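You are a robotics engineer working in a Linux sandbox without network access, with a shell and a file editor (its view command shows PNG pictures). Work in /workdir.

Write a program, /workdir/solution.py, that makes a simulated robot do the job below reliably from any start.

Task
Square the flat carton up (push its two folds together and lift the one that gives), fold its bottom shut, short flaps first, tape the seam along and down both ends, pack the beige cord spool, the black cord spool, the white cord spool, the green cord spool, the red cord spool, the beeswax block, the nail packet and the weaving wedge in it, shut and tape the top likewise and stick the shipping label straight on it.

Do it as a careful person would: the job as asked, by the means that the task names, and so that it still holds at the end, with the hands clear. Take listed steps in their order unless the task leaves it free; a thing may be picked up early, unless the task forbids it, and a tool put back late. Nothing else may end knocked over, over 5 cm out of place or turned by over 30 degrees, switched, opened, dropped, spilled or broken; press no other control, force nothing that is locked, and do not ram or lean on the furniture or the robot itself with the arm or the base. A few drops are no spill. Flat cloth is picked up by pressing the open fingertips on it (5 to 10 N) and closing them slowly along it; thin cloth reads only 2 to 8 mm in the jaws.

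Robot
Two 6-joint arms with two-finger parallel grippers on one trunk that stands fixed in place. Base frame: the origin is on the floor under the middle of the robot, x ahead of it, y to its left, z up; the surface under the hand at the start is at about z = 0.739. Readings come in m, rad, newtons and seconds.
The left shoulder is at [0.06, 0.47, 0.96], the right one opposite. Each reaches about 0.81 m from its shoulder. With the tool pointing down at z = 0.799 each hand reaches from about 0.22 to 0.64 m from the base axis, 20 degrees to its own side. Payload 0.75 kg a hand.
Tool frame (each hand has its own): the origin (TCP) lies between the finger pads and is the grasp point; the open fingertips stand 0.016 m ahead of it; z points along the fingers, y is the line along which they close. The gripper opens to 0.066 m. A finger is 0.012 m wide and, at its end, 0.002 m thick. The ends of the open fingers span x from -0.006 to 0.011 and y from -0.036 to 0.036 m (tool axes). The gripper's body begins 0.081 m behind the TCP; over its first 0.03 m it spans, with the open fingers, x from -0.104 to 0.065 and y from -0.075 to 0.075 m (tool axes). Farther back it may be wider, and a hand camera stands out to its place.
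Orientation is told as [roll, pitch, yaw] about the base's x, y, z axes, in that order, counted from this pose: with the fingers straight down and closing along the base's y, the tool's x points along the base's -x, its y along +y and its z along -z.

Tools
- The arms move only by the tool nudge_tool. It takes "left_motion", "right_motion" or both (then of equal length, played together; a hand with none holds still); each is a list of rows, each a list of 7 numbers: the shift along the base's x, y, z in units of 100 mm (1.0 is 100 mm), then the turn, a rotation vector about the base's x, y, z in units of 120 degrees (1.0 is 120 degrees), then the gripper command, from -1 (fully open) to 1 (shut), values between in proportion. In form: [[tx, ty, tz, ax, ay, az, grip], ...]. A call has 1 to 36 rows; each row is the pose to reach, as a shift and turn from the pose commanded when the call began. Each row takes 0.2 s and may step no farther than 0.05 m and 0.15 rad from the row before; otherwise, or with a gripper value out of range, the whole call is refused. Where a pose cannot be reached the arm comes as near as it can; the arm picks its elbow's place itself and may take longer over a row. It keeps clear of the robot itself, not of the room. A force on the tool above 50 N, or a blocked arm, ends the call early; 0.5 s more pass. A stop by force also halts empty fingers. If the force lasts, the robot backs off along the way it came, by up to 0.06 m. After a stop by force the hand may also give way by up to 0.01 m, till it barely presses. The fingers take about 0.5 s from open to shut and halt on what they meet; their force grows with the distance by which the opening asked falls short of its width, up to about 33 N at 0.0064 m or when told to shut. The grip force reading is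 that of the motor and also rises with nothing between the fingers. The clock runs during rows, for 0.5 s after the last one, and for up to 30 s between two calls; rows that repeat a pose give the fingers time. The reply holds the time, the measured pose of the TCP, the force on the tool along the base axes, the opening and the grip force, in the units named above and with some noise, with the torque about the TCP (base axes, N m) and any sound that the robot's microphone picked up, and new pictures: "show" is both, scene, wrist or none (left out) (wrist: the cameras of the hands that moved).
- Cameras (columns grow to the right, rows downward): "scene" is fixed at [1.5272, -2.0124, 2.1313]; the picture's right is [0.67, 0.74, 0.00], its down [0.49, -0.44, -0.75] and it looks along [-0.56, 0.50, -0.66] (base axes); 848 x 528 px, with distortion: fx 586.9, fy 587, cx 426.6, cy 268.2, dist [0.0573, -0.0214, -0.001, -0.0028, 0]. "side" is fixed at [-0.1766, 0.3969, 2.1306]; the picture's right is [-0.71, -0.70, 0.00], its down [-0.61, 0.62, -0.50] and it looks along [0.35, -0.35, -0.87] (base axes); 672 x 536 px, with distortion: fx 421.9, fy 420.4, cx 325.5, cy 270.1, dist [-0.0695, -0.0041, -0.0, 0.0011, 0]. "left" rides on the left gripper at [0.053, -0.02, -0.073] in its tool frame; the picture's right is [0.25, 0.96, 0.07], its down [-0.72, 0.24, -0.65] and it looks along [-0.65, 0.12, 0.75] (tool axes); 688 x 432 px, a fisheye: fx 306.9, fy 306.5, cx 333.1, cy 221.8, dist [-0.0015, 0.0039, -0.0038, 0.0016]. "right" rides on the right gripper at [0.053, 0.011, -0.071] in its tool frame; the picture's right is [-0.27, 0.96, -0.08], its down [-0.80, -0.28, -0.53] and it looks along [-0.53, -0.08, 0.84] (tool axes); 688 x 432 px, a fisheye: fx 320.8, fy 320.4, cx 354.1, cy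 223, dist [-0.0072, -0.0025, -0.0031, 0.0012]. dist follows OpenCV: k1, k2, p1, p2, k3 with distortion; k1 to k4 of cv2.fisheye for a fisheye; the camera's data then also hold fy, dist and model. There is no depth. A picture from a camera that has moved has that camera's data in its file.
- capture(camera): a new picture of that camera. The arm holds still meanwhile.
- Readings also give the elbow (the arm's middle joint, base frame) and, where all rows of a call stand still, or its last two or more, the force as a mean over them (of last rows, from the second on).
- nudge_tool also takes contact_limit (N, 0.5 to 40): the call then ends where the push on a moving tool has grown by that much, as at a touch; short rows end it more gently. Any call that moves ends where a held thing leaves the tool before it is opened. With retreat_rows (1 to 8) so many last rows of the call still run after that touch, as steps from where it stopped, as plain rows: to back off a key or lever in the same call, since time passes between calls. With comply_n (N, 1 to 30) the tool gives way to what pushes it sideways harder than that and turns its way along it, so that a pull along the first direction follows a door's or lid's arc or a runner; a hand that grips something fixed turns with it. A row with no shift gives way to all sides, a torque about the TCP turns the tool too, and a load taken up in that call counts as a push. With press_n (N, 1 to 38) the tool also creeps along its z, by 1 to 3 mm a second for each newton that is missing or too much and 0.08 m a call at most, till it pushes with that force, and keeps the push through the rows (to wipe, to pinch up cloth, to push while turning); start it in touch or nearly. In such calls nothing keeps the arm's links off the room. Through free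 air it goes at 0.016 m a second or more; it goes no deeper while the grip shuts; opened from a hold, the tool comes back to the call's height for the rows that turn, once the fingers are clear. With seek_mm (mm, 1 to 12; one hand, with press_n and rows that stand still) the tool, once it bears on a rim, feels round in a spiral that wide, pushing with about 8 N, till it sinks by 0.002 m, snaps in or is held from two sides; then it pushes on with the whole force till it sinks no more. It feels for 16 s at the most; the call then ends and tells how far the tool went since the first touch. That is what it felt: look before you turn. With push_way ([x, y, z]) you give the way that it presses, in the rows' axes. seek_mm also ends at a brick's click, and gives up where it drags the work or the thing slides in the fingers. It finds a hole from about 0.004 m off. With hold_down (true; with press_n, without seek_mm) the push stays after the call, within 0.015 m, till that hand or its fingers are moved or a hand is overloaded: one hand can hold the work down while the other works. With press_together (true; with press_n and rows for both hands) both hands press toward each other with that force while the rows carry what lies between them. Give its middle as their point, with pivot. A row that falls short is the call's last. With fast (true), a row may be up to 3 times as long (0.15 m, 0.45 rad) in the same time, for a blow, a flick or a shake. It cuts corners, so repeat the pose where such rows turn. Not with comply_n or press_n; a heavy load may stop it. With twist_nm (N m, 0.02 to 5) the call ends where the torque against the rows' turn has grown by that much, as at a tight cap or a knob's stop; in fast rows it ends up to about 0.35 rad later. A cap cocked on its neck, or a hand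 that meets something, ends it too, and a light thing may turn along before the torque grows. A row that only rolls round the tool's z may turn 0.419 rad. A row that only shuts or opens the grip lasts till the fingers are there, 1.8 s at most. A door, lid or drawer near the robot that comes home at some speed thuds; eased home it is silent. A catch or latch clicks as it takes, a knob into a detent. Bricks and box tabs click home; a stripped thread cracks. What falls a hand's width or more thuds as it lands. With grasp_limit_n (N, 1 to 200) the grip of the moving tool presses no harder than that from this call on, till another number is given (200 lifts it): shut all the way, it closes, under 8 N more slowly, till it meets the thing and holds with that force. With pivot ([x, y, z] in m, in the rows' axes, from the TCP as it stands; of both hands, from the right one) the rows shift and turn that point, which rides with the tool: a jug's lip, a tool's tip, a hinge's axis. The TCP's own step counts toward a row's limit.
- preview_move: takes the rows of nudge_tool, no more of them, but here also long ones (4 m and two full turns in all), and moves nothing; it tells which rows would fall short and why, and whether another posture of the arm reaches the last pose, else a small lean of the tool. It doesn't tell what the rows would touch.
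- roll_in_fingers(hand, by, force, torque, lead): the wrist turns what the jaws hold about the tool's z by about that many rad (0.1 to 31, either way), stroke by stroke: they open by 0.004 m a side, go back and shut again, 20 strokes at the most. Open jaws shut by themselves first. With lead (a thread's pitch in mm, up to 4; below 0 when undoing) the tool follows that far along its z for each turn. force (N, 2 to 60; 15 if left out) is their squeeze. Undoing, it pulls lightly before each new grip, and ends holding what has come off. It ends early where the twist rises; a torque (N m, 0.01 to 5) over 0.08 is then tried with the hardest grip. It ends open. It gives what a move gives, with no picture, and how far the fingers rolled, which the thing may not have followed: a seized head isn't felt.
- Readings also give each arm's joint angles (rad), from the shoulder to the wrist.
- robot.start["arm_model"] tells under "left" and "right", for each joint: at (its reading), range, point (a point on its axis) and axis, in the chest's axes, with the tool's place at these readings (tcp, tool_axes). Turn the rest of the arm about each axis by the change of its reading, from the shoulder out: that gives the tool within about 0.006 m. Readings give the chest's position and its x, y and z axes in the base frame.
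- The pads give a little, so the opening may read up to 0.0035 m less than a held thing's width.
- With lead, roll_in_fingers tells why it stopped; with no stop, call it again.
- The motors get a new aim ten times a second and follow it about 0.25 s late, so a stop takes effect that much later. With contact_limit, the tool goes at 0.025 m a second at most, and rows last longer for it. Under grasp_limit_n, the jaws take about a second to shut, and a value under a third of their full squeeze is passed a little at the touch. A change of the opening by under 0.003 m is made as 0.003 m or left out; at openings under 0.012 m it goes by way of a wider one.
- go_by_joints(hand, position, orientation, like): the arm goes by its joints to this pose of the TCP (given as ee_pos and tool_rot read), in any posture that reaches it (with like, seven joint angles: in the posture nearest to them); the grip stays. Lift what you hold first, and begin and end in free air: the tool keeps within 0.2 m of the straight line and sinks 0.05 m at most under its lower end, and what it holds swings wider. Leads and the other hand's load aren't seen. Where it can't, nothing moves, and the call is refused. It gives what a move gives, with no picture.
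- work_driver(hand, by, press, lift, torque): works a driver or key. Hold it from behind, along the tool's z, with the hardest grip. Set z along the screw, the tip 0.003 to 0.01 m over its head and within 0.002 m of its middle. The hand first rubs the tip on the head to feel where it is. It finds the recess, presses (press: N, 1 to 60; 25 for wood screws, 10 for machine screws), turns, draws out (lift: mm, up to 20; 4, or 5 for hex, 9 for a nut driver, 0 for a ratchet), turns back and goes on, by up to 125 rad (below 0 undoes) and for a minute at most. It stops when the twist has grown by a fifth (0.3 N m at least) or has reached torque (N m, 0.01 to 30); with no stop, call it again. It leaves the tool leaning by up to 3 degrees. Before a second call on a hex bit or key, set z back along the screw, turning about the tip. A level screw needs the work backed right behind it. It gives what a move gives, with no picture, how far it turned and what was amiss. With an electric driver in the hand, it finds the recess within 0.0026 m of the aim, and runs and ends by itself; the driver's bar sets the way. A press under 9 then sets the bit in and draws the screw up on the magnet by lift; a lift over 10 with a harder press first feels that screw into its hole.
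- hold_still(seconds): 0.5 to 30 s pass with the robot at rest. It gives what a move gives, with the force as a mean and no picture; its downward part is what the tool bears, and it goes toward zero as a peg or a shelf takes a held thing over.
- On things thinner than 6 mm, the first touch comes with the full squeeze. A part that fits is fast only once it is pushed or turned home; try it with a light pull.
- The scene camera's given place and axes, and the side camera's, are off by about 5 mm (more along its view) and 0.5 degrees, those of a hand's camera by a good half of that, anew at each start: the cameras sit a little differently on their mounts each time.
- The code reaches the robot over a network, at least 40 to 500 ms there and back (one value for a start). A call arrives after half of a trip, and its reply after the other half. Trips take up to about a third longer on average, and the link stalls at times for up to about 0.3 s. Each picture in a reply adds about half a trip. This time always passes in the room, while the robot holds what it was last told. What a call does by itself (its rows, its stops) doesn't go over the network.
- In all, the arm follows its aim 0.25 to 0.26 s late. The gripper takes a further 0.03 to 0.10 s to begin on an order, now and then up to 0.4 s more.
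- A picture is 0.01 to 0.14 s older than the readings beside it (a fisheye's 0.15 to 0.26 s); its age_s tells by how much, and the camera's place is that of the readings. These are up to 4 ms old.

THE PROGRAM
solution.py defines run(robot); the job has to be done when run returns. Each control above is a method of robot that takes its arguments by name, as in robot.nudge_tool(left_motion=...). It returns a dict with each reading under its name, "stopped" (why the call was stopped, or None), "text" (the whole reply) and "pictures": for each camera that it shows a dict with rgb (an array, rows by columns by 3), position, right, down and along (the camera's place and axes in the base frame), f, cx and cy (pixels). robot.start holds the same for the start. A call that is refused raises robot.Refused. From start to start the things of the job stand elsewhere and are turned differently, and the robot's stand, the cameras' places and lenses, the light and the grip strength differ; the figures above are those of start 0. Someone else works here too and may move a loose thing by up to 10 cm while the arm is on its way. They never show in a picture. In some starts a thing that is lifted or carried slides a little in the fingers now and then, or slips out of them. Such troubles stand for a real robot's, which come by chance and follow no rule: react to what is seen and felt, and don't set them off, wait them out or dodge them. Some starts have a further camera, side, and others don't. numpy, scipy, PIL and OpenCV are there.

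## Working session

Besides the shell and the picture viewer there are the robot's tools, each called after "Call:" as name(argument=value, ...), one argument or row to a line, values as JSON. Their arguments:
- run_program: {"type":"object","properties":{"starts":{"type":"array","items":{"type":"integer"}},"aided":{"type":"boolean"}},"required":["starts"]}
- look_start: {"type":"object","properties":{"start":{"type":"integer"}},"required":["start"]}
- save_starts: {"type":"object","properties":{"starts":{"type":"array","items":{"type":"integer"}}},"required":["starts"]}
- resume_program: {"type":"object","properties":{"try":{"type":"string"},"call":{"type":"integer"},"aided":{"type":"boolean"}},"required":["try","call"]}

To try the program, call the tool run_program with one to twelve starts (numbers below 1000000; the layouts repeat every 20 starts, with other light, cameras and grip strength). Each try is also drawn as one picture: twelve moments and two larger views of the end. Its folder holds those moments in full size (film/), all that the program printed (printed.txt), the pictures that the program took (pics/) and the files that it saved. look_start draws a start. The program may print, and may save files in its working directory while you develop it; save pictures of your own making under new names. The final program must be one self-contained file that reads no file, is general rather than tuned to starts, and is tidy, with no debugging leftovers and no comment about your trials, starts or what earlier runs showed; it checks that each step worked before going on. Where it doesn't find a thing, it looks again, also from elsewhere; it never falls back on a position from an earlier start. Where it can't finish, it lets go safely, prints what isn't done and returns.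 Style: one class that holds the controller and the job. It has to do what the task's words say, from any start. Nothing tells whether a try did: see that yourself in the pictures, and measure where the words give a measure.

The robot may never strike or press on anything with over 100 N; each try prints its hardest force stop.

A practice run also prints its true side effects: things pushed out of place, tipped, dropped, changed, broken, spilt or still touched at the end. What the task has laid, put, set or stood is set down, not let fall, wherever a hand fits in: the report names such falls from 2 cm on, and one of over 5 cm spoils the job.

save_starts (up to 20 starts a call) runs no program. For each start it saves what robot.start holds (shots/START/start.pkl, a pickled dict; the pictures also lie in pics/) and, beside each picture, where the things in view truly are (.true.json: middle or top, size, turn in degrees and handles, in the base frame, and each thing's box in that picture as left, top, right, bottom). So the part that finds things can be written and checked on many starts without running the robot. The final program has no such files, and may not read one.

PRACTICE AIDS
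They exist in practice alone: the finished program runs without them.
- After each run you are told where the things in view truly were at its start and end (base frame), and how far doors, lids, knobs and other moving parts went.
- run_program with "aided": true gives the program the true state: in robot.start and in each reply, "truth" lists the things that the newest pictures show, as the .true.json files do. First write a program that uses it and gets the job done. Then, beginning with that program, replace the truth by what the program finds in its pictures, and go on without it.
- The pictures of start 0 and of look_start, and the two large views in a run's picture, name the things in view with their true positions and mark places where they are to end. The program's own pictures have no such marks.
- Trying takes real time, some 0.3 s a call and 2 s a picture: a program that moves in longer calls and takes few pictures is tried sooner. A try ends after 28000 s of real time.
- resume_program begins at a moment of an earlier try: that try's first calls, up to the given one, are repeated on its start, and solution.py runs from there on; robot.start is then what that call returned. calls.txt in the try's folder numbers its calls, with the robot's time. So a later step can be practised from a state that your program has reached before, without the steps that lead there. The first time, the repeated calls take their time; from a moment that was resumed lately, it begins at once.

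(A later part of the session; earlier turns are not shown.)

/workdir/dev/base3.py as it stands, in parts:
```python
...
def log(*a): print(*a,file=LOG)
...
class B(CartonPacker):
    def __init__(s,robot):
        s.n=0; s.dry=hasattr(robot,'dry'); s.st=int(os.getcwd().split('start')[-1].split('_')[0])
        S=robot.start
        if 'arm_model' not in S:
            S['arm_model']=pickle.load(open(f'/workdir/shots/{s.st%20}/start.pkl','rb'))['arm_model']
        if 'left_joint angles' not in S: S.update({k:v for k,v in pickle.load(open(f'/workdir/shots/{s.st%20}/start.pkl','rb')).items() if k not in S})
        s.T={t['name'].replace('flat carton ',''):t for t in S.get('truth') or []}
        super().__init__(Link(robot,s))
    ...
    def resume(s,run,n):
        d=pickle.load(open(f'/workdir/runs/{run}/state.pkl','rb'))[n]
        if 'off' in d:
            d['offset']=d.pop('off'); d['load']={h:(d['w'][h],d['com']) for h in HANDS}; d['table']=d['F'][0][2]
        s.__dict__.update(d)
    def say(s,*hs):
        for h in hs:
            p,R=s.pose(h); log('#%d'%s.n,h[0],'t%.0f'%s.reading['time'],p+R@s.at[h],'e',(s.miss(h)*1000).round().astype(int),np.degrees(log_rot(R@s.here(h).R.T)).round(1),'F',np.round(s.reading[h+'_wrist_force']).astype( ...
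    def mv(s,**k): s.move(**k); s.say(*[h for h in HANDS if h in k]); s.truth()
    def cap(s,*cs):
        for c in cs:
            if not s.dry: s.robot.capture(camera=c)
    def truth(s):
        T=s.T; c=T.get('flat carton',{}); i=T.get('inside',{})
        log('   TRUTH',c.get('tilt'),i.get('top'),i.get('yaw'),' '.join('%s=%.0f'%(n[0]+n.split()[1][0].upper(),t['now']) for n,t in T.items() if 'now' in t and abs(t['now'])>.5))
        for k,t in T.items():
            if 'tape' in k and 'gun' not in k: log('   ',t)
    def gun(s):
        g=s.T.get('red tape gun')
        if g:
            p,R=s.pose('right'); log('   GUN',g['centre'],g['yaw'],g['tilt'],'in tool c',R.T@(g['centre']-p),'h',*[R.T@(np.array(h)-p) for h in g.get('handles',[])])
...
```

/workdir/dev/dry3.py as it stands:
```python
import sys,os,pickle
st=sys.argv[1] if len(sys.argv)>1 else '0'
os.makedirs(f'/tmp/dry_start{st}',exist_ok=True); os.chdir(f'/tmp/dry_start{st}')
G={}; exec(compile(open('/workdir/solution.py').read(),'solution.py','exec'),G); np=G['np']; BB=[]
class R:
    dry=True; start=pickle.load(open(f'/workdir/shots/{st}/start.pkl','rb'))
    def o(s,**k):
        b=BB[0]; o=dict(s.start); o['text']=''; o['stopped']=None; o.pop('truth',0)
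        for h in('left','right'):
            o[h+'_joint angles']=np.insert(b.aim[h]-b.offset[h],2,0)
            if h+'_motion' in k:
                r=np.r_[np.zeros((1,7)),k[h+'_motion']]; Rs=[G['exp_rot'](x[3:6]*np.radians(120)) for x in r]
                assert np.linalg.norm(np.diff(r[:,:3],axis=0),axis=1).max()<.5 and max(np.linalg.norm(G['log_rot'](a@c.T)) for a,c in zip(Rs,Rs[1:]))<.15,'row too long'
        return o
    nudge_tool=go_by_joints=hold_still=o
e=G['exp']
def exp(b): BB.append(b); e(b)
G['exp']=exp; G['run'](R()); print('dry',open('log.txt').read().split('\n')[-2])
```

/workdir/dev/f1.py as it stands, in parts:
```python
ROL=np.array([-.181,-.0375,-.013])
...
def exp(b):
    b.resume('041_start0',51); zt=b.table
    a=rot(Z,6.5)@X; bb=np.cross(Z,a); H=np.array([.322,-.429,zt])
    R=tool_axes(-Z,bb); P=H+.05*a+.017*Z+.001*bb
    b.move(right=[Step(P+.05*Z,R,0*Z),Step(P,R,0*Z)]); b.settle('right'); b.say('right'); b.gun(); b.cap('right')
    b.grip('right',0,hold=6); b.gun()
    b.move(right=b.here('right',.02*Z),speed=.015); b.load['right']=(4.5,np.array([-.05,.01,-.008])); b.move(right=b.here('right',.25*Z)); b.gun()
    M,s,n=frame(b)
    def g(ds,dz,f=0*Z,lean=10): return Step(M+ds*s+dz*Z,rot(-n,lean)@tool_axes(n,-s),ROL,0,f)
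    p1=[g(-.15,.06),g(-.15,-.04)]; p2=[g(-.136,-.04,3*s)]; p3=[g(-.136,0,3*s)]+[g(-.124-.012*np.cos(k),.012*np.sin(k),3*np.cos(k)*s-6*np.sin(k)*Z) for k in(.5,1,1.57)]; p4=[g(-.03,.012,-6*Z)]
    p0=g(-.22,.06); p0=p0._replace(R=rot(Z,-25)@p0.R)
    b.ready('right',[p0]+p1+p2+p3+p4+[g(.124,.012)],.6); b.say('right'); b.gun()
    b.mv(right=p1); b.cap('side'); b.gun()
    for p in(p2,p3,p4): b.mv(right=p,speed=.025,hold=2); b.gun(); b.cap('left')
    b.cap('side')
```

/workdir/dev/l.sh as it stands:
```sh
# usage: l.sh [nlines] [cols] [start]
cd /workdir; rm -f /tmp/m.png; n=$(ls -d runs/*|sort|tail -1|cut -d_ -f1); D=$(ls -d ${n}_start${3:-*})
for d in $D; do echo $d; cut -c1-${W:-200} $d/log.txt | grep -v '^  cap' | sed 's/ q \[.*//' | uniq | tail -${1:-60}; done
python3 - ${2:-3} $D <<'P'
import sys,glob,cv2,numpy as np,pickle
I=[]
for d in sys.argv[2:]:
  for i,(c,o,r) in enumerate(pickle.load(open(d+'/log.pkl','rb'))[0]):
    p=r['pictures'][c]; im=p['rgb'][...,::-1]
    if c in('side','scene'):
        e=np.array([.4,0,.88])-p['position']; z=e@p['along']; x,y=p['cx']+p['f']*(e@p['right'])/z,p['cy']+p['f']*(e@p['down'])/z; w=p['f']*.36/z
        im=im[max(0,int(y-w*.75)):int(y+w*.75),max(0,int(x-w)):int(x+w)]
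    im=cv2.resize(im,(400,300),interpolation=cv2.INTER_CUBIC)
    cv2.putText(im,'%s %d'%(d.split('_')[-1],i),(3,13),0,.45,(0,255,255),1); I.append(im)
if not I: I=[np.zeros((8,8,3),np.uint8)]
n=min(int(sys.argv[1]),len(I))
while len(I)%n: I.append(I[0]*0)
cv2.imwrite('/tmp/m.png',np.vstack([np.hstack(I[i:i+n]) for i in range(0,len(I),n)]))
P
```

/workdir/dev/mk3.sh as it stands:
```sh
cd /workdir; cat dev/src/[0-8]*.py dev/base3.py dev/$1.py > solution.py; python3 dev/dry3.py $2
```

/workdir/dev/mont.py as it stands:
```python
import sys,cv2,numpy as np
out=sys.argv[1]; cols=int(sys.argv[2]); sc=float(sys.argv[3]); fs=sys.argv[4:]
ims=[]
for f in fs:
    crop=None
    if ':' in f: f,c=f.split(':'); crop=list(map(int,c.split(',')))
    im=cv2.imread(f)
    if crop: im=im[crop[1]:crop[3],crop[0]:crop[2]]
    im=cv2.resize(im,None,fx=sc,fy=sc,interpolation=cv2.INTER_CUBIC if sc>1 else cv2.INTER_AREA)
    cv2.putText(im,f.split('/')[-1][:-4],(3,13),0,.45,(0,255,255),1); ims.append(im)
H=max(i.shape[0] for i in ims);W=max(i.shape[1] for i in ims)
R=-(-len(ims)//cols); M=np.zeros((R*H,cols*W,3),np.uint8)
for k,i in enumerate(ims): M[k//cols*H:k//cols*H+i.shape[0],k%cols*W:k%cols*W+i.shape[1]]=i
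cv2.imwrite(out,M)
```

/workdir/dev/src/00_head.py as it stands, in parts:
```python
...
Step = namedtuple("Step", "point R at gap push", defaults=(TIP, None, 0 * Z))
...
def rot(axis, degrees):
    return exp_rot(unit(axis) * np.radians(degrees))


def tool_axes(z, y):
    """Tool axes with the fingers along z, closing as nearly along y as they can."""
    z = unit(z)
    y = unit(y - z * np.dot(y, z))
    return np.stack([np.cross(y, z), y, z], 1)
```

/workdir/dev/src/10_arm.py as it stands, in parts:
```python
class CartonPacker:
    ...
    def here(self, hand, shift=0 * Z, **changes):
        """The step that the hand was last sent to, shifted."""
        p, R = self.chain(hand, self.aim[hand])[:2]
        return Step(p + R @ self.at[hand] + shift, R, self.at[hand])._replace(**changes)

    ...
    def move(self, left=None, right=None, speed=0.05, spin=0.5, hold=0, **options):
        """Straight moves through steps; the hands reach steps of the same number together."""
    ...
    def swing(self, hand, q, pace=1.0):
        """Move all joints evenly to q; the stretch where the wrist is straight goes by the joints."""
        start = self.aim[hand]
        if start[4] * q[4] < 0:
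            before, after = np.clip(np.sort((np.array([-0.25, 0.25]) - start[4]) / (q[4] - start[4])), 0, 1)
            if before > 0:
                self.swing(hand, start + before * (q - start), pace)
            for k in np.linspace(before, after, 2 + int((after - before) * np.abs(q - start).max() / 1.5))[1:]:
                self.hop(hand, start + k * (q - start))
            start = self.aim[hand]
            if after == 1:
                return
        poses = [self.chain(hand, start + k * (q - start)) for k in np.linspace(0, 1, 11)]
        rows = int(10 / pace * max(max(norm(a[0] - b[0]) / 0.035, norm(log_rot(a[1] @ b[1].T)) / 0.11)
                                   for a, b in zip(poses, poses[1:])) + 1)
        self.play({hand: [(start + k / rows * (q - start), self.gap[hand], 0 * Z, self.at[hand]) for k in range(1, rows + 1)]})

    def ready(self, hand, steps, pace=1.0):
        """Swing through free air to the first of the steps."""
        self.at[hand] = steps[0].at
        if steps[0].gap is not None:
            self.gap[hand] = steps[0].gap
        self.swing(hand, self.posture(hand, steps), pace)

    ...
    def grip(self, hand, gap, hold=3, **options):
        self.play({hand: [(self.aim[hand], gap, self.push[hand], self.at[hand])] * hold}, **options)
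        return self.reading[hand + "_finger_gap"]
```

```bash
cd /workdir; sh dev/l.sh 40 3
```

```text
runs/042_start0
#56 r t173 [ 0.383 -0.162  0.859] e [ 12 260 103] [ 41.2 -53.3  43.3] F [2 1 1] gap45
   TEXT #60: right hand out of reach, approached as far as the arm can: row 18 (row 18: joint 5 at its end (1 is at the shoulder); short by 0.008 m and 0.07 rad)
FAIL #60 [('exp', 329), ('ready', 230), ('swing', 223), ('play', 185)] Trouble('a move fell short')Traceback (most recent call last):
  File "<stdin>", line 4, in <module>
FileNotFoundError: [Errno 2] No such file or directory: 'runs/042_start0/log.pkl'
```

View /tmp/m.png

```text
The path /tmp/m.png does not exist. Please provide a valid path.
```

```bash
cd /workdir; head -3 runs/041_start0/calls.txt; tail -16 runs/041_start0/calls.txt; tail -12 runs/042_start0/calls.txt; cat runs/042_start0/printed.txt; ls runs/042_start0; cat runs/042_start0/log.txt
```

```text
1 1.9 s go_by_joints
2 4.6 s go_by_joints
3 7.0 s nudge_tool
41 144.3 s nudge_tool
42 146.8 s nudge_tool
43 147.3 s capture
44 150.6 s nudge_tool
45 154.1 s nudge_tool
46 154.6 s capture
47 156.7 s nudge_tool
48 160.1 s nudge_tool
49 162.4 s nudge_tool
50 165.6 s go_by_joints
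51 168.1 s nudge_tool
52 170.0 s nudge_tool
53 171.3 s nudge_tool
54 173.5 s nudge_tool
55 175.8 s nudge_tool
56 179.8 s nudge_tool
49 162.4 s nudge_tool
50 163.0 s go_by_joints
51 165.3 s nudge_tool
52 167.9 s nudge_tool
53 169.3 s nudge_tool
54 170.6 s nudge_tool
55 171.9 s nudge_tool
56 173.3 s nudge_tool
57 175.6 s nudge_tool
58 177.9 s nudge_tool
59 183.9 s nudge_tool
60 188.5 s nudge_tool
calls.txt
film
film.png
log.txt
printed.txt
solution.py
#56 r t173 [ 0.383 -0.162  0.859] e [ 12 260 103] [ 41.2 -53.3  43.3] F [2 1 1] gap45 q [ 0.6  0.4  2.4 -0.7 -0.8  0.4]
   TEXT #60: right hand out of reach, approached as far as the arm can: row 18 (row 18: joint 5 at its end (1 is at the shoulder); short by 0.008 m and 0.07 rad)
FAIL #60 [('exp', 329), ('ready', 230), ('swing', 223), ('play', 185)] Trouble('a move fell short')
```

```bash
cd /workdir
sed -i "s/s.dry=hasattr(robot,'dry')/s.dry=getattr(robot,'dry',0) is True/" dev/base3.py
sed -i 's/if start\[4\] \* q\[4\] < 0:/if False:/' dev/src/10_arm.py
python3 - <<'P'
s=open('/workdir/dev/f1.py').read()
s=s.replace("'041_start0',51","'041_start0',49").replace("    b.move(right=[Step(P+.05*Z,R,0*Z)","    b.ready('right',[Step(P+.2*Z,R,0*Z,.045)]); b.say('right')\n    b.move(right=[Step(P+.05*Z,R,0*Z)")
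open('/workdir/dev/f1.py','w').write(s)
P
sh dev/mk3.sh f1
```

```text
dry END 60
```

Call:
resume_program(
  try="041_start0",
  call=49,
  aided=true,
)

```text
start 0: the program ran to its end; ended at 221 s after 21 calls; force stops 0; side effects: mo carton back bottom is still touched; mo carton front bottom is still touched; mo gun is still touched; picture: runs/043_start0/film.png
truly, at the start (base frame, m): flat carton middle [0.435, 0.1, 0.741], turned -93.0 degrees; beige cord spool middle [0.423, 0.411, 0.761], turned -72.0 degrees; flat carton inside top [0.39, 0.102, 0.828], turned -93.0 degrees; black cord spool middle [0.318, 0.325, 0.761], turned -52.0 degrees; white cord spool middle [0.34, 0.416, 0.761], turned 34.0 degrees; green cord spool middle [0.618, 0.433, 0.761], turned 58.0 degrees; red cord spool middle [0.554, 0.403, 0.761], turned 98.0 degrees; beeswax block middle [0.501, 0.32, 0.751], turned -81.0 degrees; nail packet middle [0.411, 0.338, 0.755], turned -13.0 degrees; weaving wedge middle [0.619, 0.325, 0.749], turned -83.0 degrees; shipping label middle [0.565, -0.292, 0.814], turned -93.0 degrees; flat carton back bottom flap middle [0.332, -0.065, 0.751], turned to 0.0 degrees (shut 90.0, open 0.0); flat carton front bottom flap middle [0.341, 0.105, 0.741], turned to 0.0 degrees (shut 90.0, open 0.0); flat carton left bottom flap middle [0.347, 0.14, 0.748], turned to 0.0 degrees (shut 90.0, open 0.0); flat carton back wall middle [0.426, -0.07, 0.751], turned to 178.0 degrees (shut 90.0, open 0.0); flat carton left wall middle [0.436, 0.135, 0.748], turned to 2.0 degrees (shut 90.0, open 0.0)
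truly, at the end (base frame, m): flat carton middle [0.294, -0.024, 0.876], turned -60.0 degrees; beige cord spool middle [0.423, 0.411, 0.761], turned -72.0 degrees; flat carton inside top [0.369, 0.019, 0.92], turned -60.0 degrees; black cord spool middle [0.318, 0.325, 0.761], turned -52.0 degrees; white cord spool middle [0.34, 0.416, 0.761], turned 34.0 degrees; green cord spool middle [0.618, 0.433, 0.761], turned 58.0 degrees; red cord spool middle [0.554, 0.403, 0.761], turned 98.0 degrees; beeswax block middle [0.501, 0.32, 0.751], turned -81.0 degrees; nail packet middle [0.411, 0.338, 0.755], turned -13.0 degrees; weaving wedge middle [0.619, 0.325, 0.749], turned -83.0 degrees; shipping label middle [0.565, -0.293, 0.814], turned -93.0 degrees; flat carton left bottom flap middle [0.33, 0.09, 0.923], turned to 89.7 degrees (shut 90.0, open 0.0); flat carton back bottom flap middle [0.405, 0.044, 0.926], turned to 90.0 degrees (shut 90.0, open 0.0); flat carton front bottom flap middle [0.331, -0.002, 0.926], turned to 89.8 degrees (shut 90.0, open 0.0); red tape gun middle [0.434, -0.011, 1.06], turned 19.0 degrees; flat carton left wall middle [0.308, 0.127, 0.876], turned to 91.2 degrees (shut 90.0, open 0.0)
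truly, parts that move: flat carton back bottom flap turns from 90 (shut) to 0 (open) degrees: 0 at the start, 0 to 90.3 on the way, 90 at the end; flat carton front bottom flap turns from 90 (shut) to 0 (open) degrees: 0 at the start, 0 to 90.3 on the way, 89.8 at the end; flat carton left bottom flap turns from 90 (shut) to 0 (open) degrees: 0 at the start, 0 to 90 on the way, 89.7 at the end; flat carton back wall turns from 90 (shut) to 0 (open) degrees: 178 at the start, 90.1 to 178 on the way, 90.2 at the end; flat carton left wall turns from 90 (shut) to 0 (open) degrees: 2 at the start, 2 to 91.2 on the way, 91.2 at the end; flat carton right bottom flap turns from 90 (shut) to 0 (open) degrees: 87.3 at the start, 87.3 to 89.7 on the way, 89.7 at the end
```

```bash
cd /workdir; sed -i "s# | sed 's/ q \\\\\[.\*//'##" dev/l.sh; sh dev/l.sh 40 3
```

```text
runs/043_start0
#50 r t168 [ 0.371 -0.422  0.956] e [0 0 0] [ 0.2 -0.2  0.1] F [-6 -1 -2] gap45 q [ 0.1 -0.1  2.   0.   1.2  0. ]
#55 r t178 [ 0.374 -0.423  0.758] e [2 0 2] [ 0.  -0.5 -0.2] F [-5 -4 28] gap45 q [ 0.2  0.4  2.2 -0.   0.5  0. ]
   GUN [0.414, -0.4, 0.768] 7.0 0 in tool c [-0.042  0.018 -0.01 ] h [ 0.051 -0.001 -0.01 ]
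   GUN [0.415, -0.398, 0.768] 6.0 0 in tool c [-0.043  0.019 -0.01 ] h [ 0.05   0.002 -0.011]
   GUN [0.417, -0.397, 0.999] 6.0 36 in tool c [-0.048  0.018  0.02 ] h [ 0.029  0.    -0.033]
#61 r t202 [ 0.488 -0.151  0.979] e [ -3  12 -10] [0.9 1.  0.7] F [-4 -5 -4] gap22 q [ 0.9  0.1  1.8 -1.9  0.7 -1.3]
   GUN [0.528, -0.177, 1.12] -2.0 122 in tool c [-0.046  0.016  0.021] h [ 0.031  0.001 -0.032]
#62 r t207 [ 0.446 -0.098  0.878] e [ -6   6 -11] [0.  1.3 1. ] F [ 0  0 -1] gap22 q [ 0.8  0.2  2.  -2.7  0.7 -0.5]
   TRUTH 90 None None lB=90 fB=90 bB=90 lW=90 bW=90
   GUN [0.492, -0.105, 1.02] 23.0 122 in tool c [-0.046  0.017  0.018] h [ 0.033  0.002 -0.035]
#64 r t210 [ 0.443 -0.088  0.88 ] e [-2  4 -9] [-0.3  0.5  0.2] F [ 0 -5 -2] gap22 q [ 0.9  0.2  2.  -2.7  0.7 -0.6]
   TRUTH 90 [0.372, 0.023, 0.92] -57.0 lB=90 fB=90 bB=90 lW=90
   GUN [0.486, -0.095, 1.022] 21.0 123 in tool c [-0.046  0.016  0.018] h [ 0.032  0.002 -0.034]
#66 r t214 [ 0.44  -0.088  0.917] e [  1  -6 -24] [-2.2  1.5 -0.3] F [ 1 -3 -6] gap22 q [ 0.9  0.1  1.9 -2.5  0.5 -0.8]
   TRUTH 90 [0.371, 0.023, 0.92] -57.0 lB=90 fB=90 bB=90 lW=90
   GUN [0.486, -0.091, 1.06] 18.0 121 in tool c [-0.044  0.017  0.018] h [ 0.033  0.002 -0.035]
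#68 r t220 [ 0.387 -0.005  0.918] e [  0  -2 -23] [-1.5  1.9 -0.3] F [ 1 -5 -3] gap22 q [ 1.1  0.3  1.7 -2.1  0.7 -1.1]
   TRUTH 90 [0.369, 0.019, 0.92] -60.0 lB=90 bB=90 fB=90 lW=91
   GUN [0.434, -0.011, 1.06] 19.0 121 in tool c [-0.045  0.018  0.017] h [ 0.033  0.003 -0.036]
END 70
```

View /tmp/m.png

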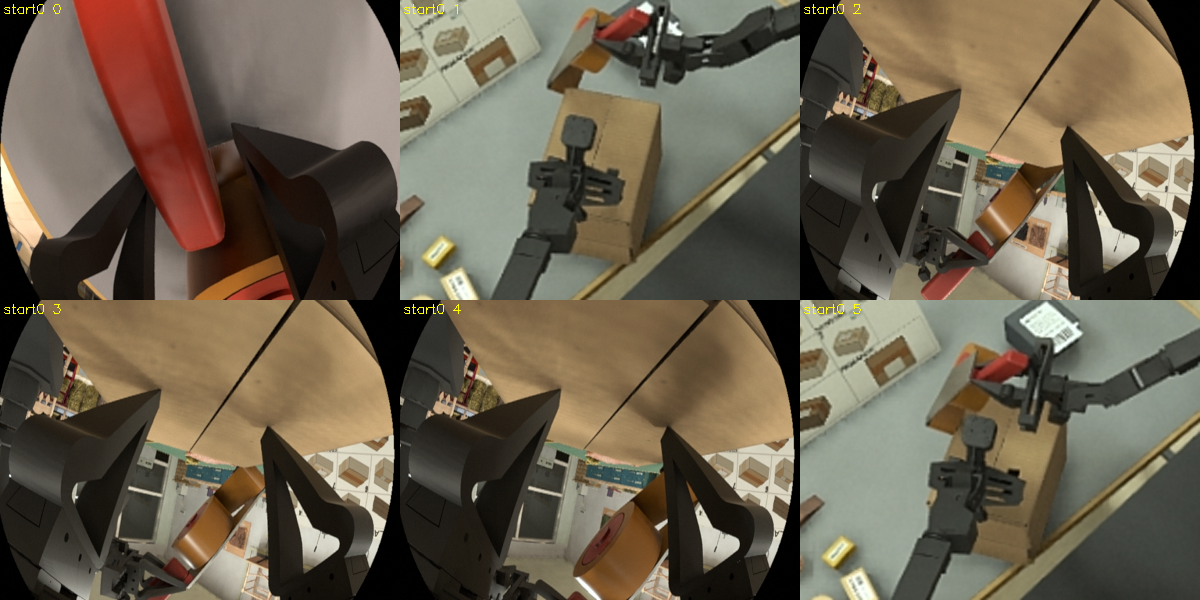

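```bash
cd /workdir
cat > dev/g0.py <<'P'
G=rot(Y,32); ROL=np.array([.033,.002,-.035])+G@[-.231,-.0375,0]
def frame(b):
    if 'inside' not in b.T: return np.array([.371,.022,.929]),rot(Z,33)@Y,rot(Z,33)@X
    i=b.T['inside']; s=rot(Z,i['yaw']+180)@X; return np.array([*i['top'][:2],b.table+.1905]),s,np.cross(s,Z)
def gunner(b):
    M,s,n=frame(b)
    def g(ds,dz,f=0*Z,lean=10): return Step(M+ds*s+dz*Z,rot(-n,lean)@tool_axes(n,-s)@G.T,ROL,0,f)
    return M,s,n,g
P
cat dev/g0.py - > dev/f2.py <<'P'
def exp(b):
    b.resume('043_start0',61); b.trim['right']*=0; M,s,n,g=gunner(b)
    p1=[g(-.16,.04),g(-.15,-.04)]; p2=[g(-.136,-.04,3*s)]; p3=[g(-.136,0,3*s)]+[g(-.124-.012*np.cos(k),.012*np.sin(k),3*np.cos(k)*s-6*np.sin(k)*Z) for k in(.5,1,1.57)]; p4=[g(-.06,.012,-6*Z)]
    b.mv(right=p1); b.cap('side'); b.gun()
    for p in(p2,p3,p4): b.mv(right=p,speed=.025,hold=2); b.gun(); b.cap('left')
    b.cap('side','right')
P
sh dev/mk3.sh f2
```

```text
dry END 65
```

Call:
resume_program(
  try="043_start0",
  call=61,
  aided=true,
)

```text
start 0: the program ran to its end; ended at 222 s after 10 calls; force stops 0; side effects: mo carton back bottom is still touched; mo carton front bottom is still touched; mo gun is still touched; picture: runs/044_start0/film.png
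truly, at the start (base frame, m): flat carton middle [0.435, 0.1, 0.741], turned -93.0 degrees; beige cord spool middle [0.423, 0.411, 0.761], turned -72.0 degrees; flat carton inside top [0.39, 0.102, 0.828], turned -93.0 degrees; black cord spool middle [0.318, 0.325, 0.761], turned -52.0 degrees; white cord spool middle [0.34, 0.416, 0.761], turned 34.0 degrees; green cord spool middle [0.618, 0.433, 0.761], turned 58.0 degrees; red cord spool middle [0.554, 0.403, 0.761], turned 98.0 degrees; beeswax block middle [0.501, 0.32, 0.751], turned -81.0 degrees; nail packet middle [0.411, 0.338, 0.755], turned -13.0 degrees; weaving wedge middle [0.619, 0.325, 0.749], turned -83.0 degrees; shipping label middle [0.565, -0.292, 0.814], turned -93.0 degrees; flat carton back bottom flap middle [0.332, -0.065, 0.751], turned to 0.0 degrees (shut 90.0, open 0.0); flat carton front bottom flap middle [0.341, 0.105, 0.741], turned to 0.0 degrees (shut 90.0, open 0.0); flat carton left bottom flap middle [0.347, 0.14, 0.748], turned to 0.0 degrees (shut 90.0, open 0.0); flat carton back wall middle [0.426, -0.07, 0.751], turned to 178.0 degrees (shut 90.0, open 0.0); flat carton left wall middle [0.436, 0.135, 0.748], turned to 2.0 degrees (shut 90.0, open 0.0)
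truly, at the end (base frame, m): flat carton middle [0.299, -0.024, 0.876], turned -57.0 degrees; beige cord spool middle [0.423, 0.411, 0.761], turned -72.0 degrees; flat carton inside top [0.372, 0.024, 0.92], turned -57.0 degrees; black cord spool middle [0.318, 0.325, 0.761], turned -52.0 degrees; white cord spool middle [0.34, 0.416, 0.761], turned 34.0 degrees; green cord spool middle [0.618, 0.433, 0.761], turned 58.0 degrees; red cord spool middle [0.554, 0.403, 0.761], turned 98.0 degrees; beeswax block middle [0.501, 0.32, 0.751], turned -81.0 degrees; nail packet middle [0.411, 0.338, 0.755], turned -13.0 degrees; weaving wedge middle [0.619, 0.325, 0.749], turned -83.0 degrees; shipping label middle [0.565, -0.293, 0.814], turned -93.0 degrees; flat carton left bottom flap middle [0.329, 0.089, 0.922], turned to 89.8 degrees (shut 90.0, open 0.0); flat carton front bottom flap middle [0.336, 0.0, 0.926], turned to 89.9 degrees (shut 90.0, open 0.0); flat carton back bottom flap middle [0.409, 0.047, 0.926], turned to 90.1 degrees (shut 90.0, open 0.0); red tape gun middle [0.448, -0.075, 1.084], turned -53.0 degrees; flat carton left wall middle [0.306, 0.125, 0.875], turned to 89.8 degrees (shut 90.0, open 0.0)
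truly, parts that move: flat carton back bottom flap turns from 90 (shut) to 0 (open) degrees: 0 at the start, 0 to 90.3 on the way, 90.1 at the end; flat carton front bottom flap turns from 90 (shut) to 0 (open) degrees: 0 at the start, 0 to 90.3 on the way, 89.9 at the end; flat carton left bottom flap turns from 90 (shut) to 0 (open) degrees: 0 at the start, 0 to 90 on the way, 89.8 at the end; flat carton back wall turns from 90 (shut) to 0 (open) degrees: 178 at the start, 90.1 to 178 on the way, 90.2 at the end; flat carton left wall turns from 90 (shut) to 0 (open) degrees: 2 at the start, 2 to 89.9 on the way, 89.8 at the end; flat carton right bottom flap turns from 90 (shut) to 0 (open) degrees: 87.3 at the start, 87.3 to 89.7 on the way, 89.7 at the end
```

```bash
cd /workdir; sh dev/l.sh 40 3
```

```text
runs/044_start0
#62 r t208 [ 0.451 -0.102  0.891] e [-2  2  2] [ 0.5  0.3 -0.3] F [-1  0 -1] gap22 q [ 0.9  0.1  1.7 -0.8  0.5 -2.4]
   TRUTH 90 None None lB=90 fB=90 bB=90 lW=90 bW=90
   GUN [0.473, -0.124, 1.033] -40.0 92 in tool c [-0.045  0.018  0.021] h [ 0.032  0.001 -0.032]
#64 r t211 [ 0.443 -0.091  0.892] e [-3  2  3] [-0.1 -0.1  0.4] F [-2 -7 -6] gap22 q [ 0.9  0.1  1.7 -0.8  0.5 -2.4]
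   TRUTH 90 [0.372, 0.023, 0.92] -57.0 lB=90 fB=90 bB=90 lW=90
   GUN [0.463, -0.111, 1.033] -42.0 92 in tool c [-0.046  0.017  0.021] h [ 0.032  0.001 -0.032]
#66 r t215 [ 0.439 -0.091  0.931] e [  0  -9 -10] [-1.4  0.8 -0.8] F [-2 -6 -5] gap22 q [ 0.9  0.1  1.5 -0.7  0.7 -2.5]
   TRUTH 90 [0.372, 0.023, 0.92] -57.0 lB=90 fB=90 bB=90 lW=90
   GUN [0.462, -0.109, 1.074] -50.0 91 in tool c [-0.044  0.018  0.021] h [ 0.032  0.001 -0.032]
   TEXT #68: heard: rip
#68 r t220 [ 0.429 -0.061  0.936] e [ 25 -33  -5] [-4.7 -1.7 -0.4] F [  0 -10  -3] gap23 q [ 1.   0.2  1.4 -0.8  0.8 -2.5]
   TRUTH 90 [0.372, 0.024, 0.92] -57.0 lB=90 fB=90 bB=90 lW=90
   GUN [0.448, -0.075, 1.084] -53.0 90 in tool c [-0.043  0.024  0.019] h [ 0.031 -0.003 -0.033]
END 71
```

View /tmp/m.png

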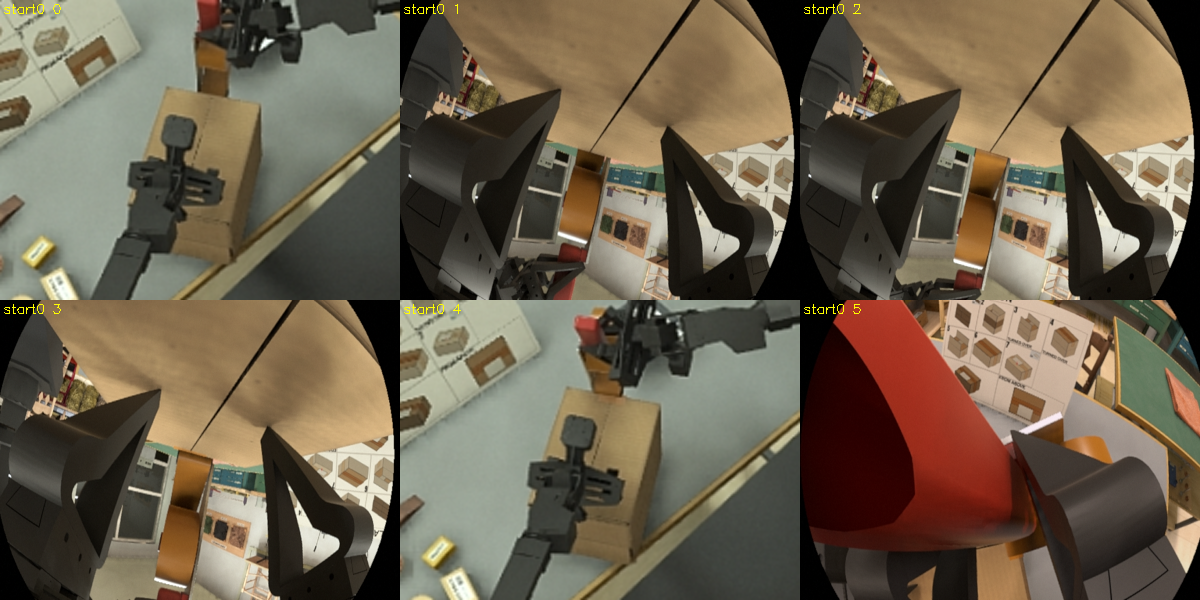

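```bash
cd /workdir; cat dev/g0.py - > dev/f3.py <<'P'
def exp(b):
    b.resume('044_start0',69); M,s,n,g=gunner(b)
    for p in(g(-.10,.02,6*s),g(-.08,.012,7*s),g(-.06,.012,7*s-4*Z)): b.mv(right=p,speed=.02,hold=2); b.gun(); b.cap('left')
    b.cap('side','scene')
P
sh dev/mk3.sh f3
```

```text
dry END 72
```

Call:
resume_program(
  try="044_start0",
  call=69,
  aided=true,
)

```text
start 0: the program ran to its end; ended at 233 s after 8 calls; force stops 0; side effects: mo carton back bottom is still touched; mo carton front bottom is still touched; mo gun is still touched; picture: runs/045_start0/film.png
truly, at the start (base frame, m): flat carton middle [0.435, 0.1, 0.741], turned -93.0 degrees; beige cord spool middle [0.423, 0.411, 0.761], turned -72.0 degrees; flat carton inside top [0.39, 0.102, 0.828], turned -93.0 degrees; black cord spool middle [0.318, 0.325, 0.761], turned -52.0 degrees; white cord spool middle [0.34, 0.416, 0.761], turned 34.0 degrees; green cord spool middle [0.618, 0.433, 0.761], turned 58.0 degrees; red cord spool middle [0.554, 0.403, 0.761], turned 98.0 degrees; beeswax block middle [0.501, 0.32, 0.751], turned -81.0 degrees; nail packet middle [0.411, 0.338, 0.755], turned -13.0 degrees; weaving wedge middle [0.619, 0.325, 0.749], turned -83.0 degrees; shipping label middle [0.565, -0.292, 0.814], turned -93.0 degrees; flat carton back bottom flap middle [0.332, -0.065, 0.751], turned to 0.0 degrees (shut 90.0, open 0.0); flat carton front bottom flap middle [0.341, 0.105, 0.741], turned to 0.0 degrees (shut 90.0, open 0.0); flat carton left bottom flap middle [0.347, 0.14, 0.748], turned to 0.0 degrees (shut 90.0, open 0.0); flat carton back wall middle [0.426, -0.07, 0.751], turned to 178.0 degrees (shut 90.0, open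 0.0); flat carton left wall middle [0.436, 0.135, 0.748], turned to 2.0 degrees (shut 90.0, open 0.0)
truly, at the end (base frame, m): flat carton middle [0.3, -0.023, 0.876], turned -57.0 degrees; beige cord spool middle [0.423, 0.411, 0.761], turned -72.0 degrees; flat carton inside top [0.373, 0.025, 0.92], turned -57.0 degrees; black cord spool middle [0.318, 0.325, 0.761], turned -52.0 degrees; white cord spool middle [0.34, 0.416, 0.761], turned 34.0 degrees; green cord spool middle [0.618, 0.433, 0.761], turned 58.0 degrees; red cord spool middle [0.554, 0.403, 0.761], turned 98.0 degrees; beeswax block middle [0.501, 0.32, 0.751], turned -81.0 degrees; nail packet middle [0.411, 0.338, 0.755], turned -13.0 degrees; weaving wedge middle [0.619, 0.325, 0.749], turned -83.0 degrees; shipping label middle [0.565, -0.293, 0.814], turned -93.0 degrees; flat carton left bottom flap middle [0.33, 0.09, 0.922], turned to 90.0 degrees (shut 90.0, open 0.0); flat carton front bottom flap middle [0.336, 0.001, 0.926], turned to 90.3 degrees (shut 90.0, open 0.0); flat carton back bottom flap middle [0.41, 0.048, 0.926], turned to 90.3 degrees (shut 90.0, open 0.0); red tape gun middle [0.407, -0.031, 1.087], turned -29.0 degrees; flat carton left wall middle [0.306, 0.126, 0.875], turned to 89.8 degrees (shut 90.0, open 0.0)
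truly, parts that move: flat carton back bottom flap turns from 90 (shut) to 0 (open) degrees: 0 at the start, 0 to 90.3 on the way, 90.3 at the end; flat carton front bottom flap turns from 90 (shut) to 0 (open) degrees: 0 at the start, 0 to 90.3 on the way, 90.3 at the end; flat carton left bottom flap turns from 90 (shut) to 0 (open) degrees: 0 at the start, 0 to 90 on the way, 90 at the end; flat carton back wall turns from 90 (shut) to 0 (open) degrees: 178 at the start, 178 to 178 on the way, 178 at the end; flat carton left wall turns from 90 (shut) to 0 (open) degrees: 2 at the start, 2 to 89.8 on the way, 89.8 at the end
```

```bash
cd /workdir; sh dev/l.sh 40 3; R=runs/045_start0; python3 dev/mont.py /tmp/m.png 3 2 $R/c00_left.png:200,180,460,432 $R/c01_left.png:200,180,460,432 $R/c02_left.png:200,180,460,432;  python3 dev/mont.py /tmp/n.png 2 5 $R/c03_side.png:240,200,360,320 $R/c04_scene.png:550,70,670,190
```

```text
runs/045_start0
   TEXT #70: heard: rip
#70 r t224 [ 0.401 -0.033  0.951] e [-26  27   2] [3.  2.1 1.4] F [ 3  5 -2] gap22 q [ 1.   0.2  1.4 -0.7  0.7 -2.5]
   TRUTH 90 [0.373, 0.025, 0.92] -57.0 lB=90 fB=90 bB=90 lW=90
   GUN [0.43, -0.065, 1.088] -46.0 91 in tool c [-0.049  0.023  0.023] h [ 0.028 -0.002 -0.03 ]
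   TEXT #72: heard: rip
#72 r t227 [ 0.389 -0.013  0.952] e [-27  30  11] [3.9 1.4 1.3] F [-2 -7 -2] gap22 q [ 1.1  0.2  1.4 -0.7  0.7 -2.4]
   TRUTH 90 [0.373, 0.025, 0.92] -57.0 lB=90 fB=90 bB=90 lW=90
   GUN [0.416, -0.046, 1.087] -27.0 94 in tool c [-0.05   0.021  0.024] h [ 0.026  0.001 -0.03 ]
   TEXT #74: heard: rip
#74 r t230 [0.38  0.001 0.952] e [-24  28  11] [3.5 1.2 1.7] F [-1 -6  3] gap22 q [ 1.1  0.2  1.4 -0.7  0.8 -2.4]
   TRUTH 90 [0.373, 0.025, 0.92] -57.0 lB=90 fB=90 bB=90 lW=90
   GUN [0.407, -0.031, 1.087] -29.0 94 in tool c [-0.05   0.021  0.024] h [ 0.026  0.001 -0.03 ]
END 77
```

View /tmp/m.png

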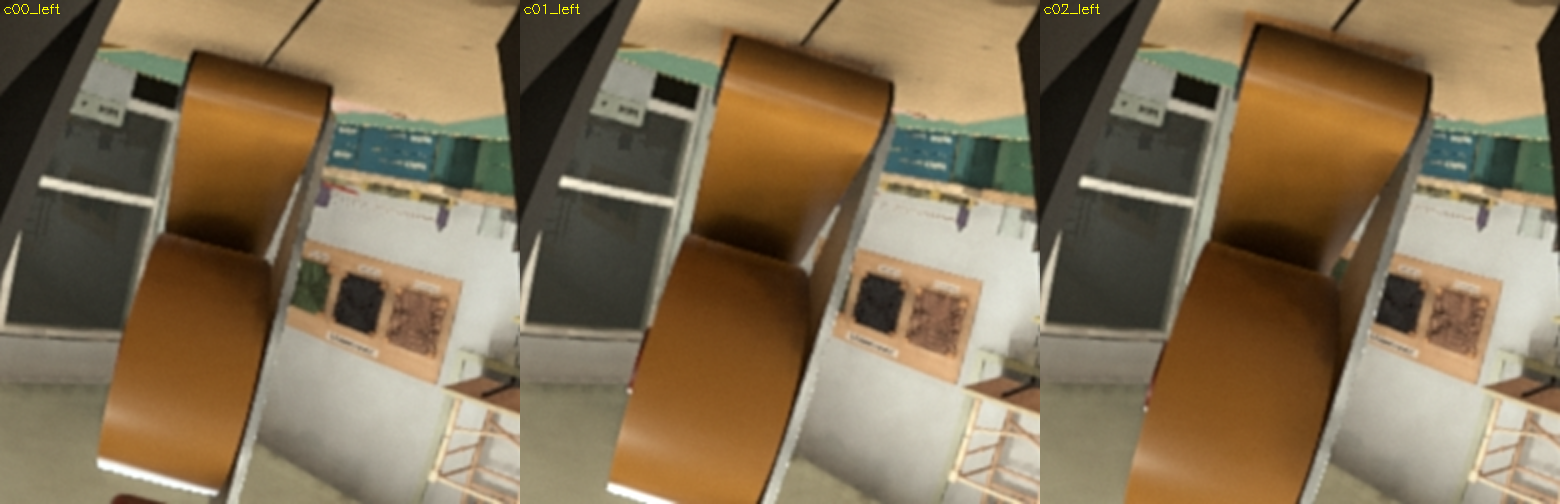

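View /tmp/n.png

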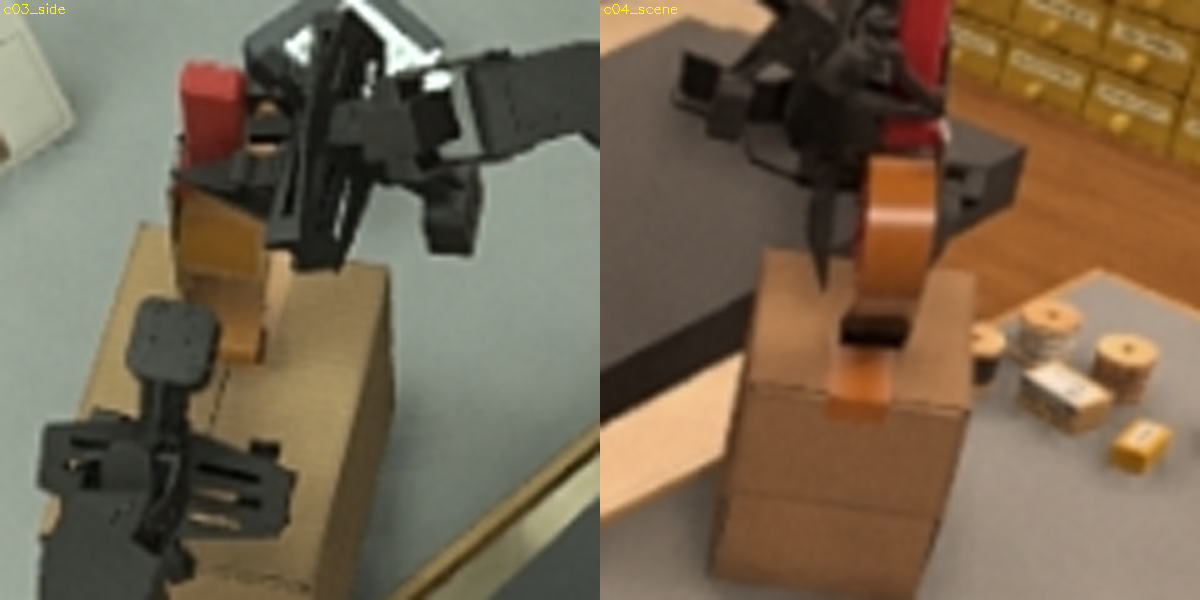

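```bash
cd /workdir
cat dev/g0.py - > dev/f4.py <<'P'
def exp(b):
    b.resume('044_start0',63); M,s,n,g=gunner(b); z=-.06
    b.move(right=g(-.15,z,lean=0))
    for f in(3,4.5,6,7.5):
        b.move(right=[g(-.136,z,f*s,0),g(-.136,z+.012,f*s,0)],speed=.02,hold=2); z+=.012; b.say('right'); b.gun()
    b.move(right=[g(-.136,0,3*s,0),g(-.136,.03,0*s,0)],speed=.02,hold=2); b.say('right'); b.gun(); b.truth()
    b.cap('scene','left')
P
sh dev/mk3.sh f4
cat > dev/sc.sh <<'P'
# zoomed scene pics of last run (start 0)
cd /workdir; R=$(ls -d runs/*|sort|tail -1); A=""; for f in $R/c*_scene.png; do A="$A $f:550,70,670,190"; done; for f in $R/c*_side.png; do [ -f $f ] && A="$A $f:220,220,360,360"; done; python3 dev/mont.py /tmp/m.png ${1:-3} ${2:-3} $A
P
```

```text
dry END 69
```

Call:
resume_program(
  try="044_start0",
  call=63,
  aided=true,
)

```text
start 0: the program ran to its end; ended at 225 s after 8 calls; force stops 0; side effects: mo carton back bottom is still touched; mo carton front bottom is still touched; mo gun is still touched; picture: runs/046_start0/film.png
truly, at the start (base frame, m): flat carton middle [0.435, 0.1, 0.741], turned -93.0 degrees; beige cord spool middle [0.423, 0.411, 0.761], turned -72.0 degrees; flat carton inside top [0.39, 0.102, 0.828], turned -93.0 degrees; black cord spool middle [0.318, 0.325, 0.761], turned -52.0 degrees; white cord spool middle [0.34, 0.416, 0.761], turned 34.0 degrees; green cord spool middle [0.618, 0.433, 0.761], turned 58.0 degrees; red cord spool middle [0.554, 0.403, 0.761], turned 98.0 degrees; beeswax block middle [0.501, 0.32, 0.751], turned -81.0 degrees; nail packet middle [0.411, 0.338, 0.755], turned -13.0 degrees; weaving wedge middle [0.619, 0.325, 0.749], turned -83.0 degrees; shipping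 label middle [0.565, -0.292, 0.814], turned -93.0 degrees; flat carton back bottom flap middle [0.332, -0.065, 0.751], turned to 0.0 degrees (shut 90.0, open 0.0); flat carton front bottom flap middle [0.341, 0.105, 0.741], turned to 0.0 degrees (shut 90.0, open 0.0); flat carton left bottom flap middle [0.347, 0.14, 0.748], turned to 0.0 degrees (shut 90.0, open 0.0); flat carton back wall middle [0.426, -0.07, 0.751], turned to 178.0 degrees (shut 90.0, open 0.0); flat carton left wall middle [0.436, 0.135, 0.748], turned to 2.0 degrees (shut 90.0, open 0.0)
truly, at the end (base frame, m): flat carton middle [0.299, -0.024, 0.876], turned -57.0 degrees; beige cord spool middle [0.423, 0.411, 0.761], turned -72.0 degrees; flat carton inside top [0.372, 0.024, 0.92], turned -57.0 degrees; black cord spool middle [0.318, 0.325, 0.761], turned -52.0 degrees; white cord spool middle [0.34, 0.416, 0.761], turned 34.0 degrees; green cord spool middle [0.618, 0.433, 0.761], turned 58.0 degrees; red cord spool middle [0.554, 0.403, 0.761], turned 98.0 degrees; beeswax block middle [0.501, 0.32, 0.751], turned -81.0 degrees; nail packet middle [0.411, 0.338, 0.755], turned -13.0 degrees; weaving wedge middle [0.619, 0.325, 0.749], turned -83.0 degrees; shipping label middle [0.565, -0.293, 0.814], turned -93.0 degrees; flat carton left bottom flap middle [0.329, 0.089, 0.922], turned to 89.7 degrees (shut 90.0, open 0.0); flat carton front bottom flap middle [0.336, 0.0, 0.926], turned to 89.9 degrees (shut 90.0, open 0.0); flat carton back bottom flap middle [0.409, 0.047, 0.926], turned to 90.0 degrees (shut 90.0, open 0.0); red tape gun middle [0.479, -0.13, 1.094], turned 22.0 degrees; flat carton left wall middle [0.306, 0.126, 0.875], turned to 89.8 degrees (shut 90.0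, open 0.0)
truly, parts that move: flat carton back bottom flap turns from 90 (shut) to 0 (open) degrees: 0 at the start, 0 to 90 on the way, 90 at the end; flat carton front bottom flap turns from 90 (shut) to 0 (open) degrees: 0 at the start, 0 to 89.9 on the way, 89.9 at the end; flat carton left bottom flap turns from 90 (shut) to 0 (open) degrees: 0 at the start, 0 to 89.7 on the way, 89.7 at the end; flat carton back wall turns from 90 (shut) to 0 (open) degrees: 178 at the start, 178 to 178 on the way, 178 at the end; flat carton left wall turns from 90 (shut) to 0 (open) degrees: 2 at the start, 2 to 89.8 on the way, 89.8 at the end
```

```bash
cd /workdir; sh dev/l.sh 40 3; sh dev/sc.sh 1 4
```

```text
runs/046_start0
#65 r t213 [ 0.444 -0.092  0.879] e [-2 -1 -2] [-0.7  0.2  0.5] F [ 4  0 -8] gap22 q [ 0.8  0.1  1.7 -0.5  0.3 -2.6]
   GUN [0.478, -0.131, 1.014] 37.0 92 in tool c [-0.046  0.017  0.021] h [ 0.032  0.    -0.032]
#66 r t215 [ 0.442 -0.089  0.89 ] e [-4  2 -3] [-0.4  0.2  0.6] F [ 4 -1 -8] gap22 q [ 0.8  0.1  1.7 -0.5  0.4 -2.6]
   GUN [0.477, -0.129, 1.025] 15.0 92 in tool c [-0.045  0.017  0.021] h [ 0.032 -0.001 -0.032]
#67 r t217 [ 0.439 -0.087  0.903] e [-7  4 -2] [-0.4  0.5  1.2] F [ 4 -2 -9] gap22 q [ 0.8  0.1  1.7 -0.4  0.4 -2.7]
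   GUN [0.476, -0.127, 1.038] -5.0 92 in tool c [-0.045  0.018  0.022] h [ 0.031 -0.001 -0.032]
   TEXT #68: heard: rip
#68 r t220 [ 0.437 -0.085  0.914] e [-9  6 -4] [-0.2  0.5  1.5] F [ 4 -2 -9] gap22 q [ 0.8  0.1  1.6 -0.4  0.4 -2.7]
   GUN [0.475, -0.126, 1.049] -16.0 92 in tool c [-0.045  0.019  0.021] h [ 0.032 -0.002 -0.032]
   TEXT #69: heard: rip
#69 r t223 [ 0.441 -0.088  0.96 ] e [-5  3  0] [0.2 0.6 0.1] F [ 1  1 -8] gap22 q [ 0.8  0.1  1.5 -0.3  0.6 -2.8]
   GUN [0.479, -0.13, 1.094] 21.0 93 in tool c [-0.045  0.019  0.022] h [ 0.031  0.    -0.032]
   TRUTH 90 [0.372, 0.024, 0.92] -57.0 lB=90 fB=90 bB=90 lW=90
END 71
```

View /tmp/m.png

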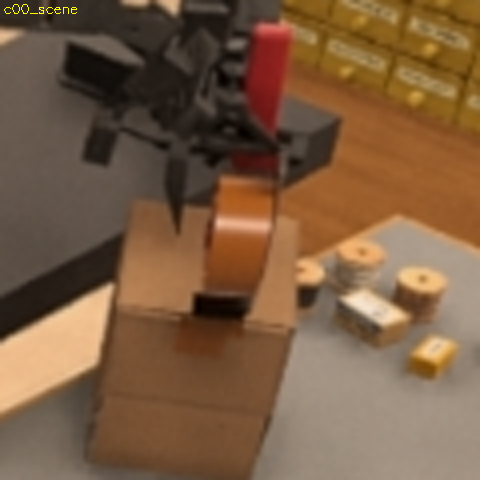

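```bash
cd /workdir
cat > dev/f5.py <<'P'
def exp(b):
    b.resume('043_start0',50); zt=b.table; H=np.array([.322,-.429,zt]); az=6.5
    for z,d in((.03,.05),(.03,.025),(.024,.025),(.018,.05),(.03,0)):
        b.cap('right'); g=b.T.get('red tape gun')
        if g: H[:2]=g['handles'][0][:2]; az=g['yaw']
        a=rot(Z,az)@X; bb=np.cross(Z,a); R=tool_axes(-Z,bb); P=H+d*a+z*Z; log(z,d)
        b.move(right=[Step(P+.05*Z,R,0*Z,.05),Step(P,R,0*Z)],speed=.1); b.grip('right',0,hold=5); b.say('right')
        b.move(right=b.here('right',.05*Z),speed=.1,hold=5); b.gun(); b.move(right=b.here('right',-.048*Z)); b.grip('right',.05); b.move(right=b.here('right',.1*Z),speed=.1)
P
sh dev/mk3.sh f5
```

```text
dry END 80
```

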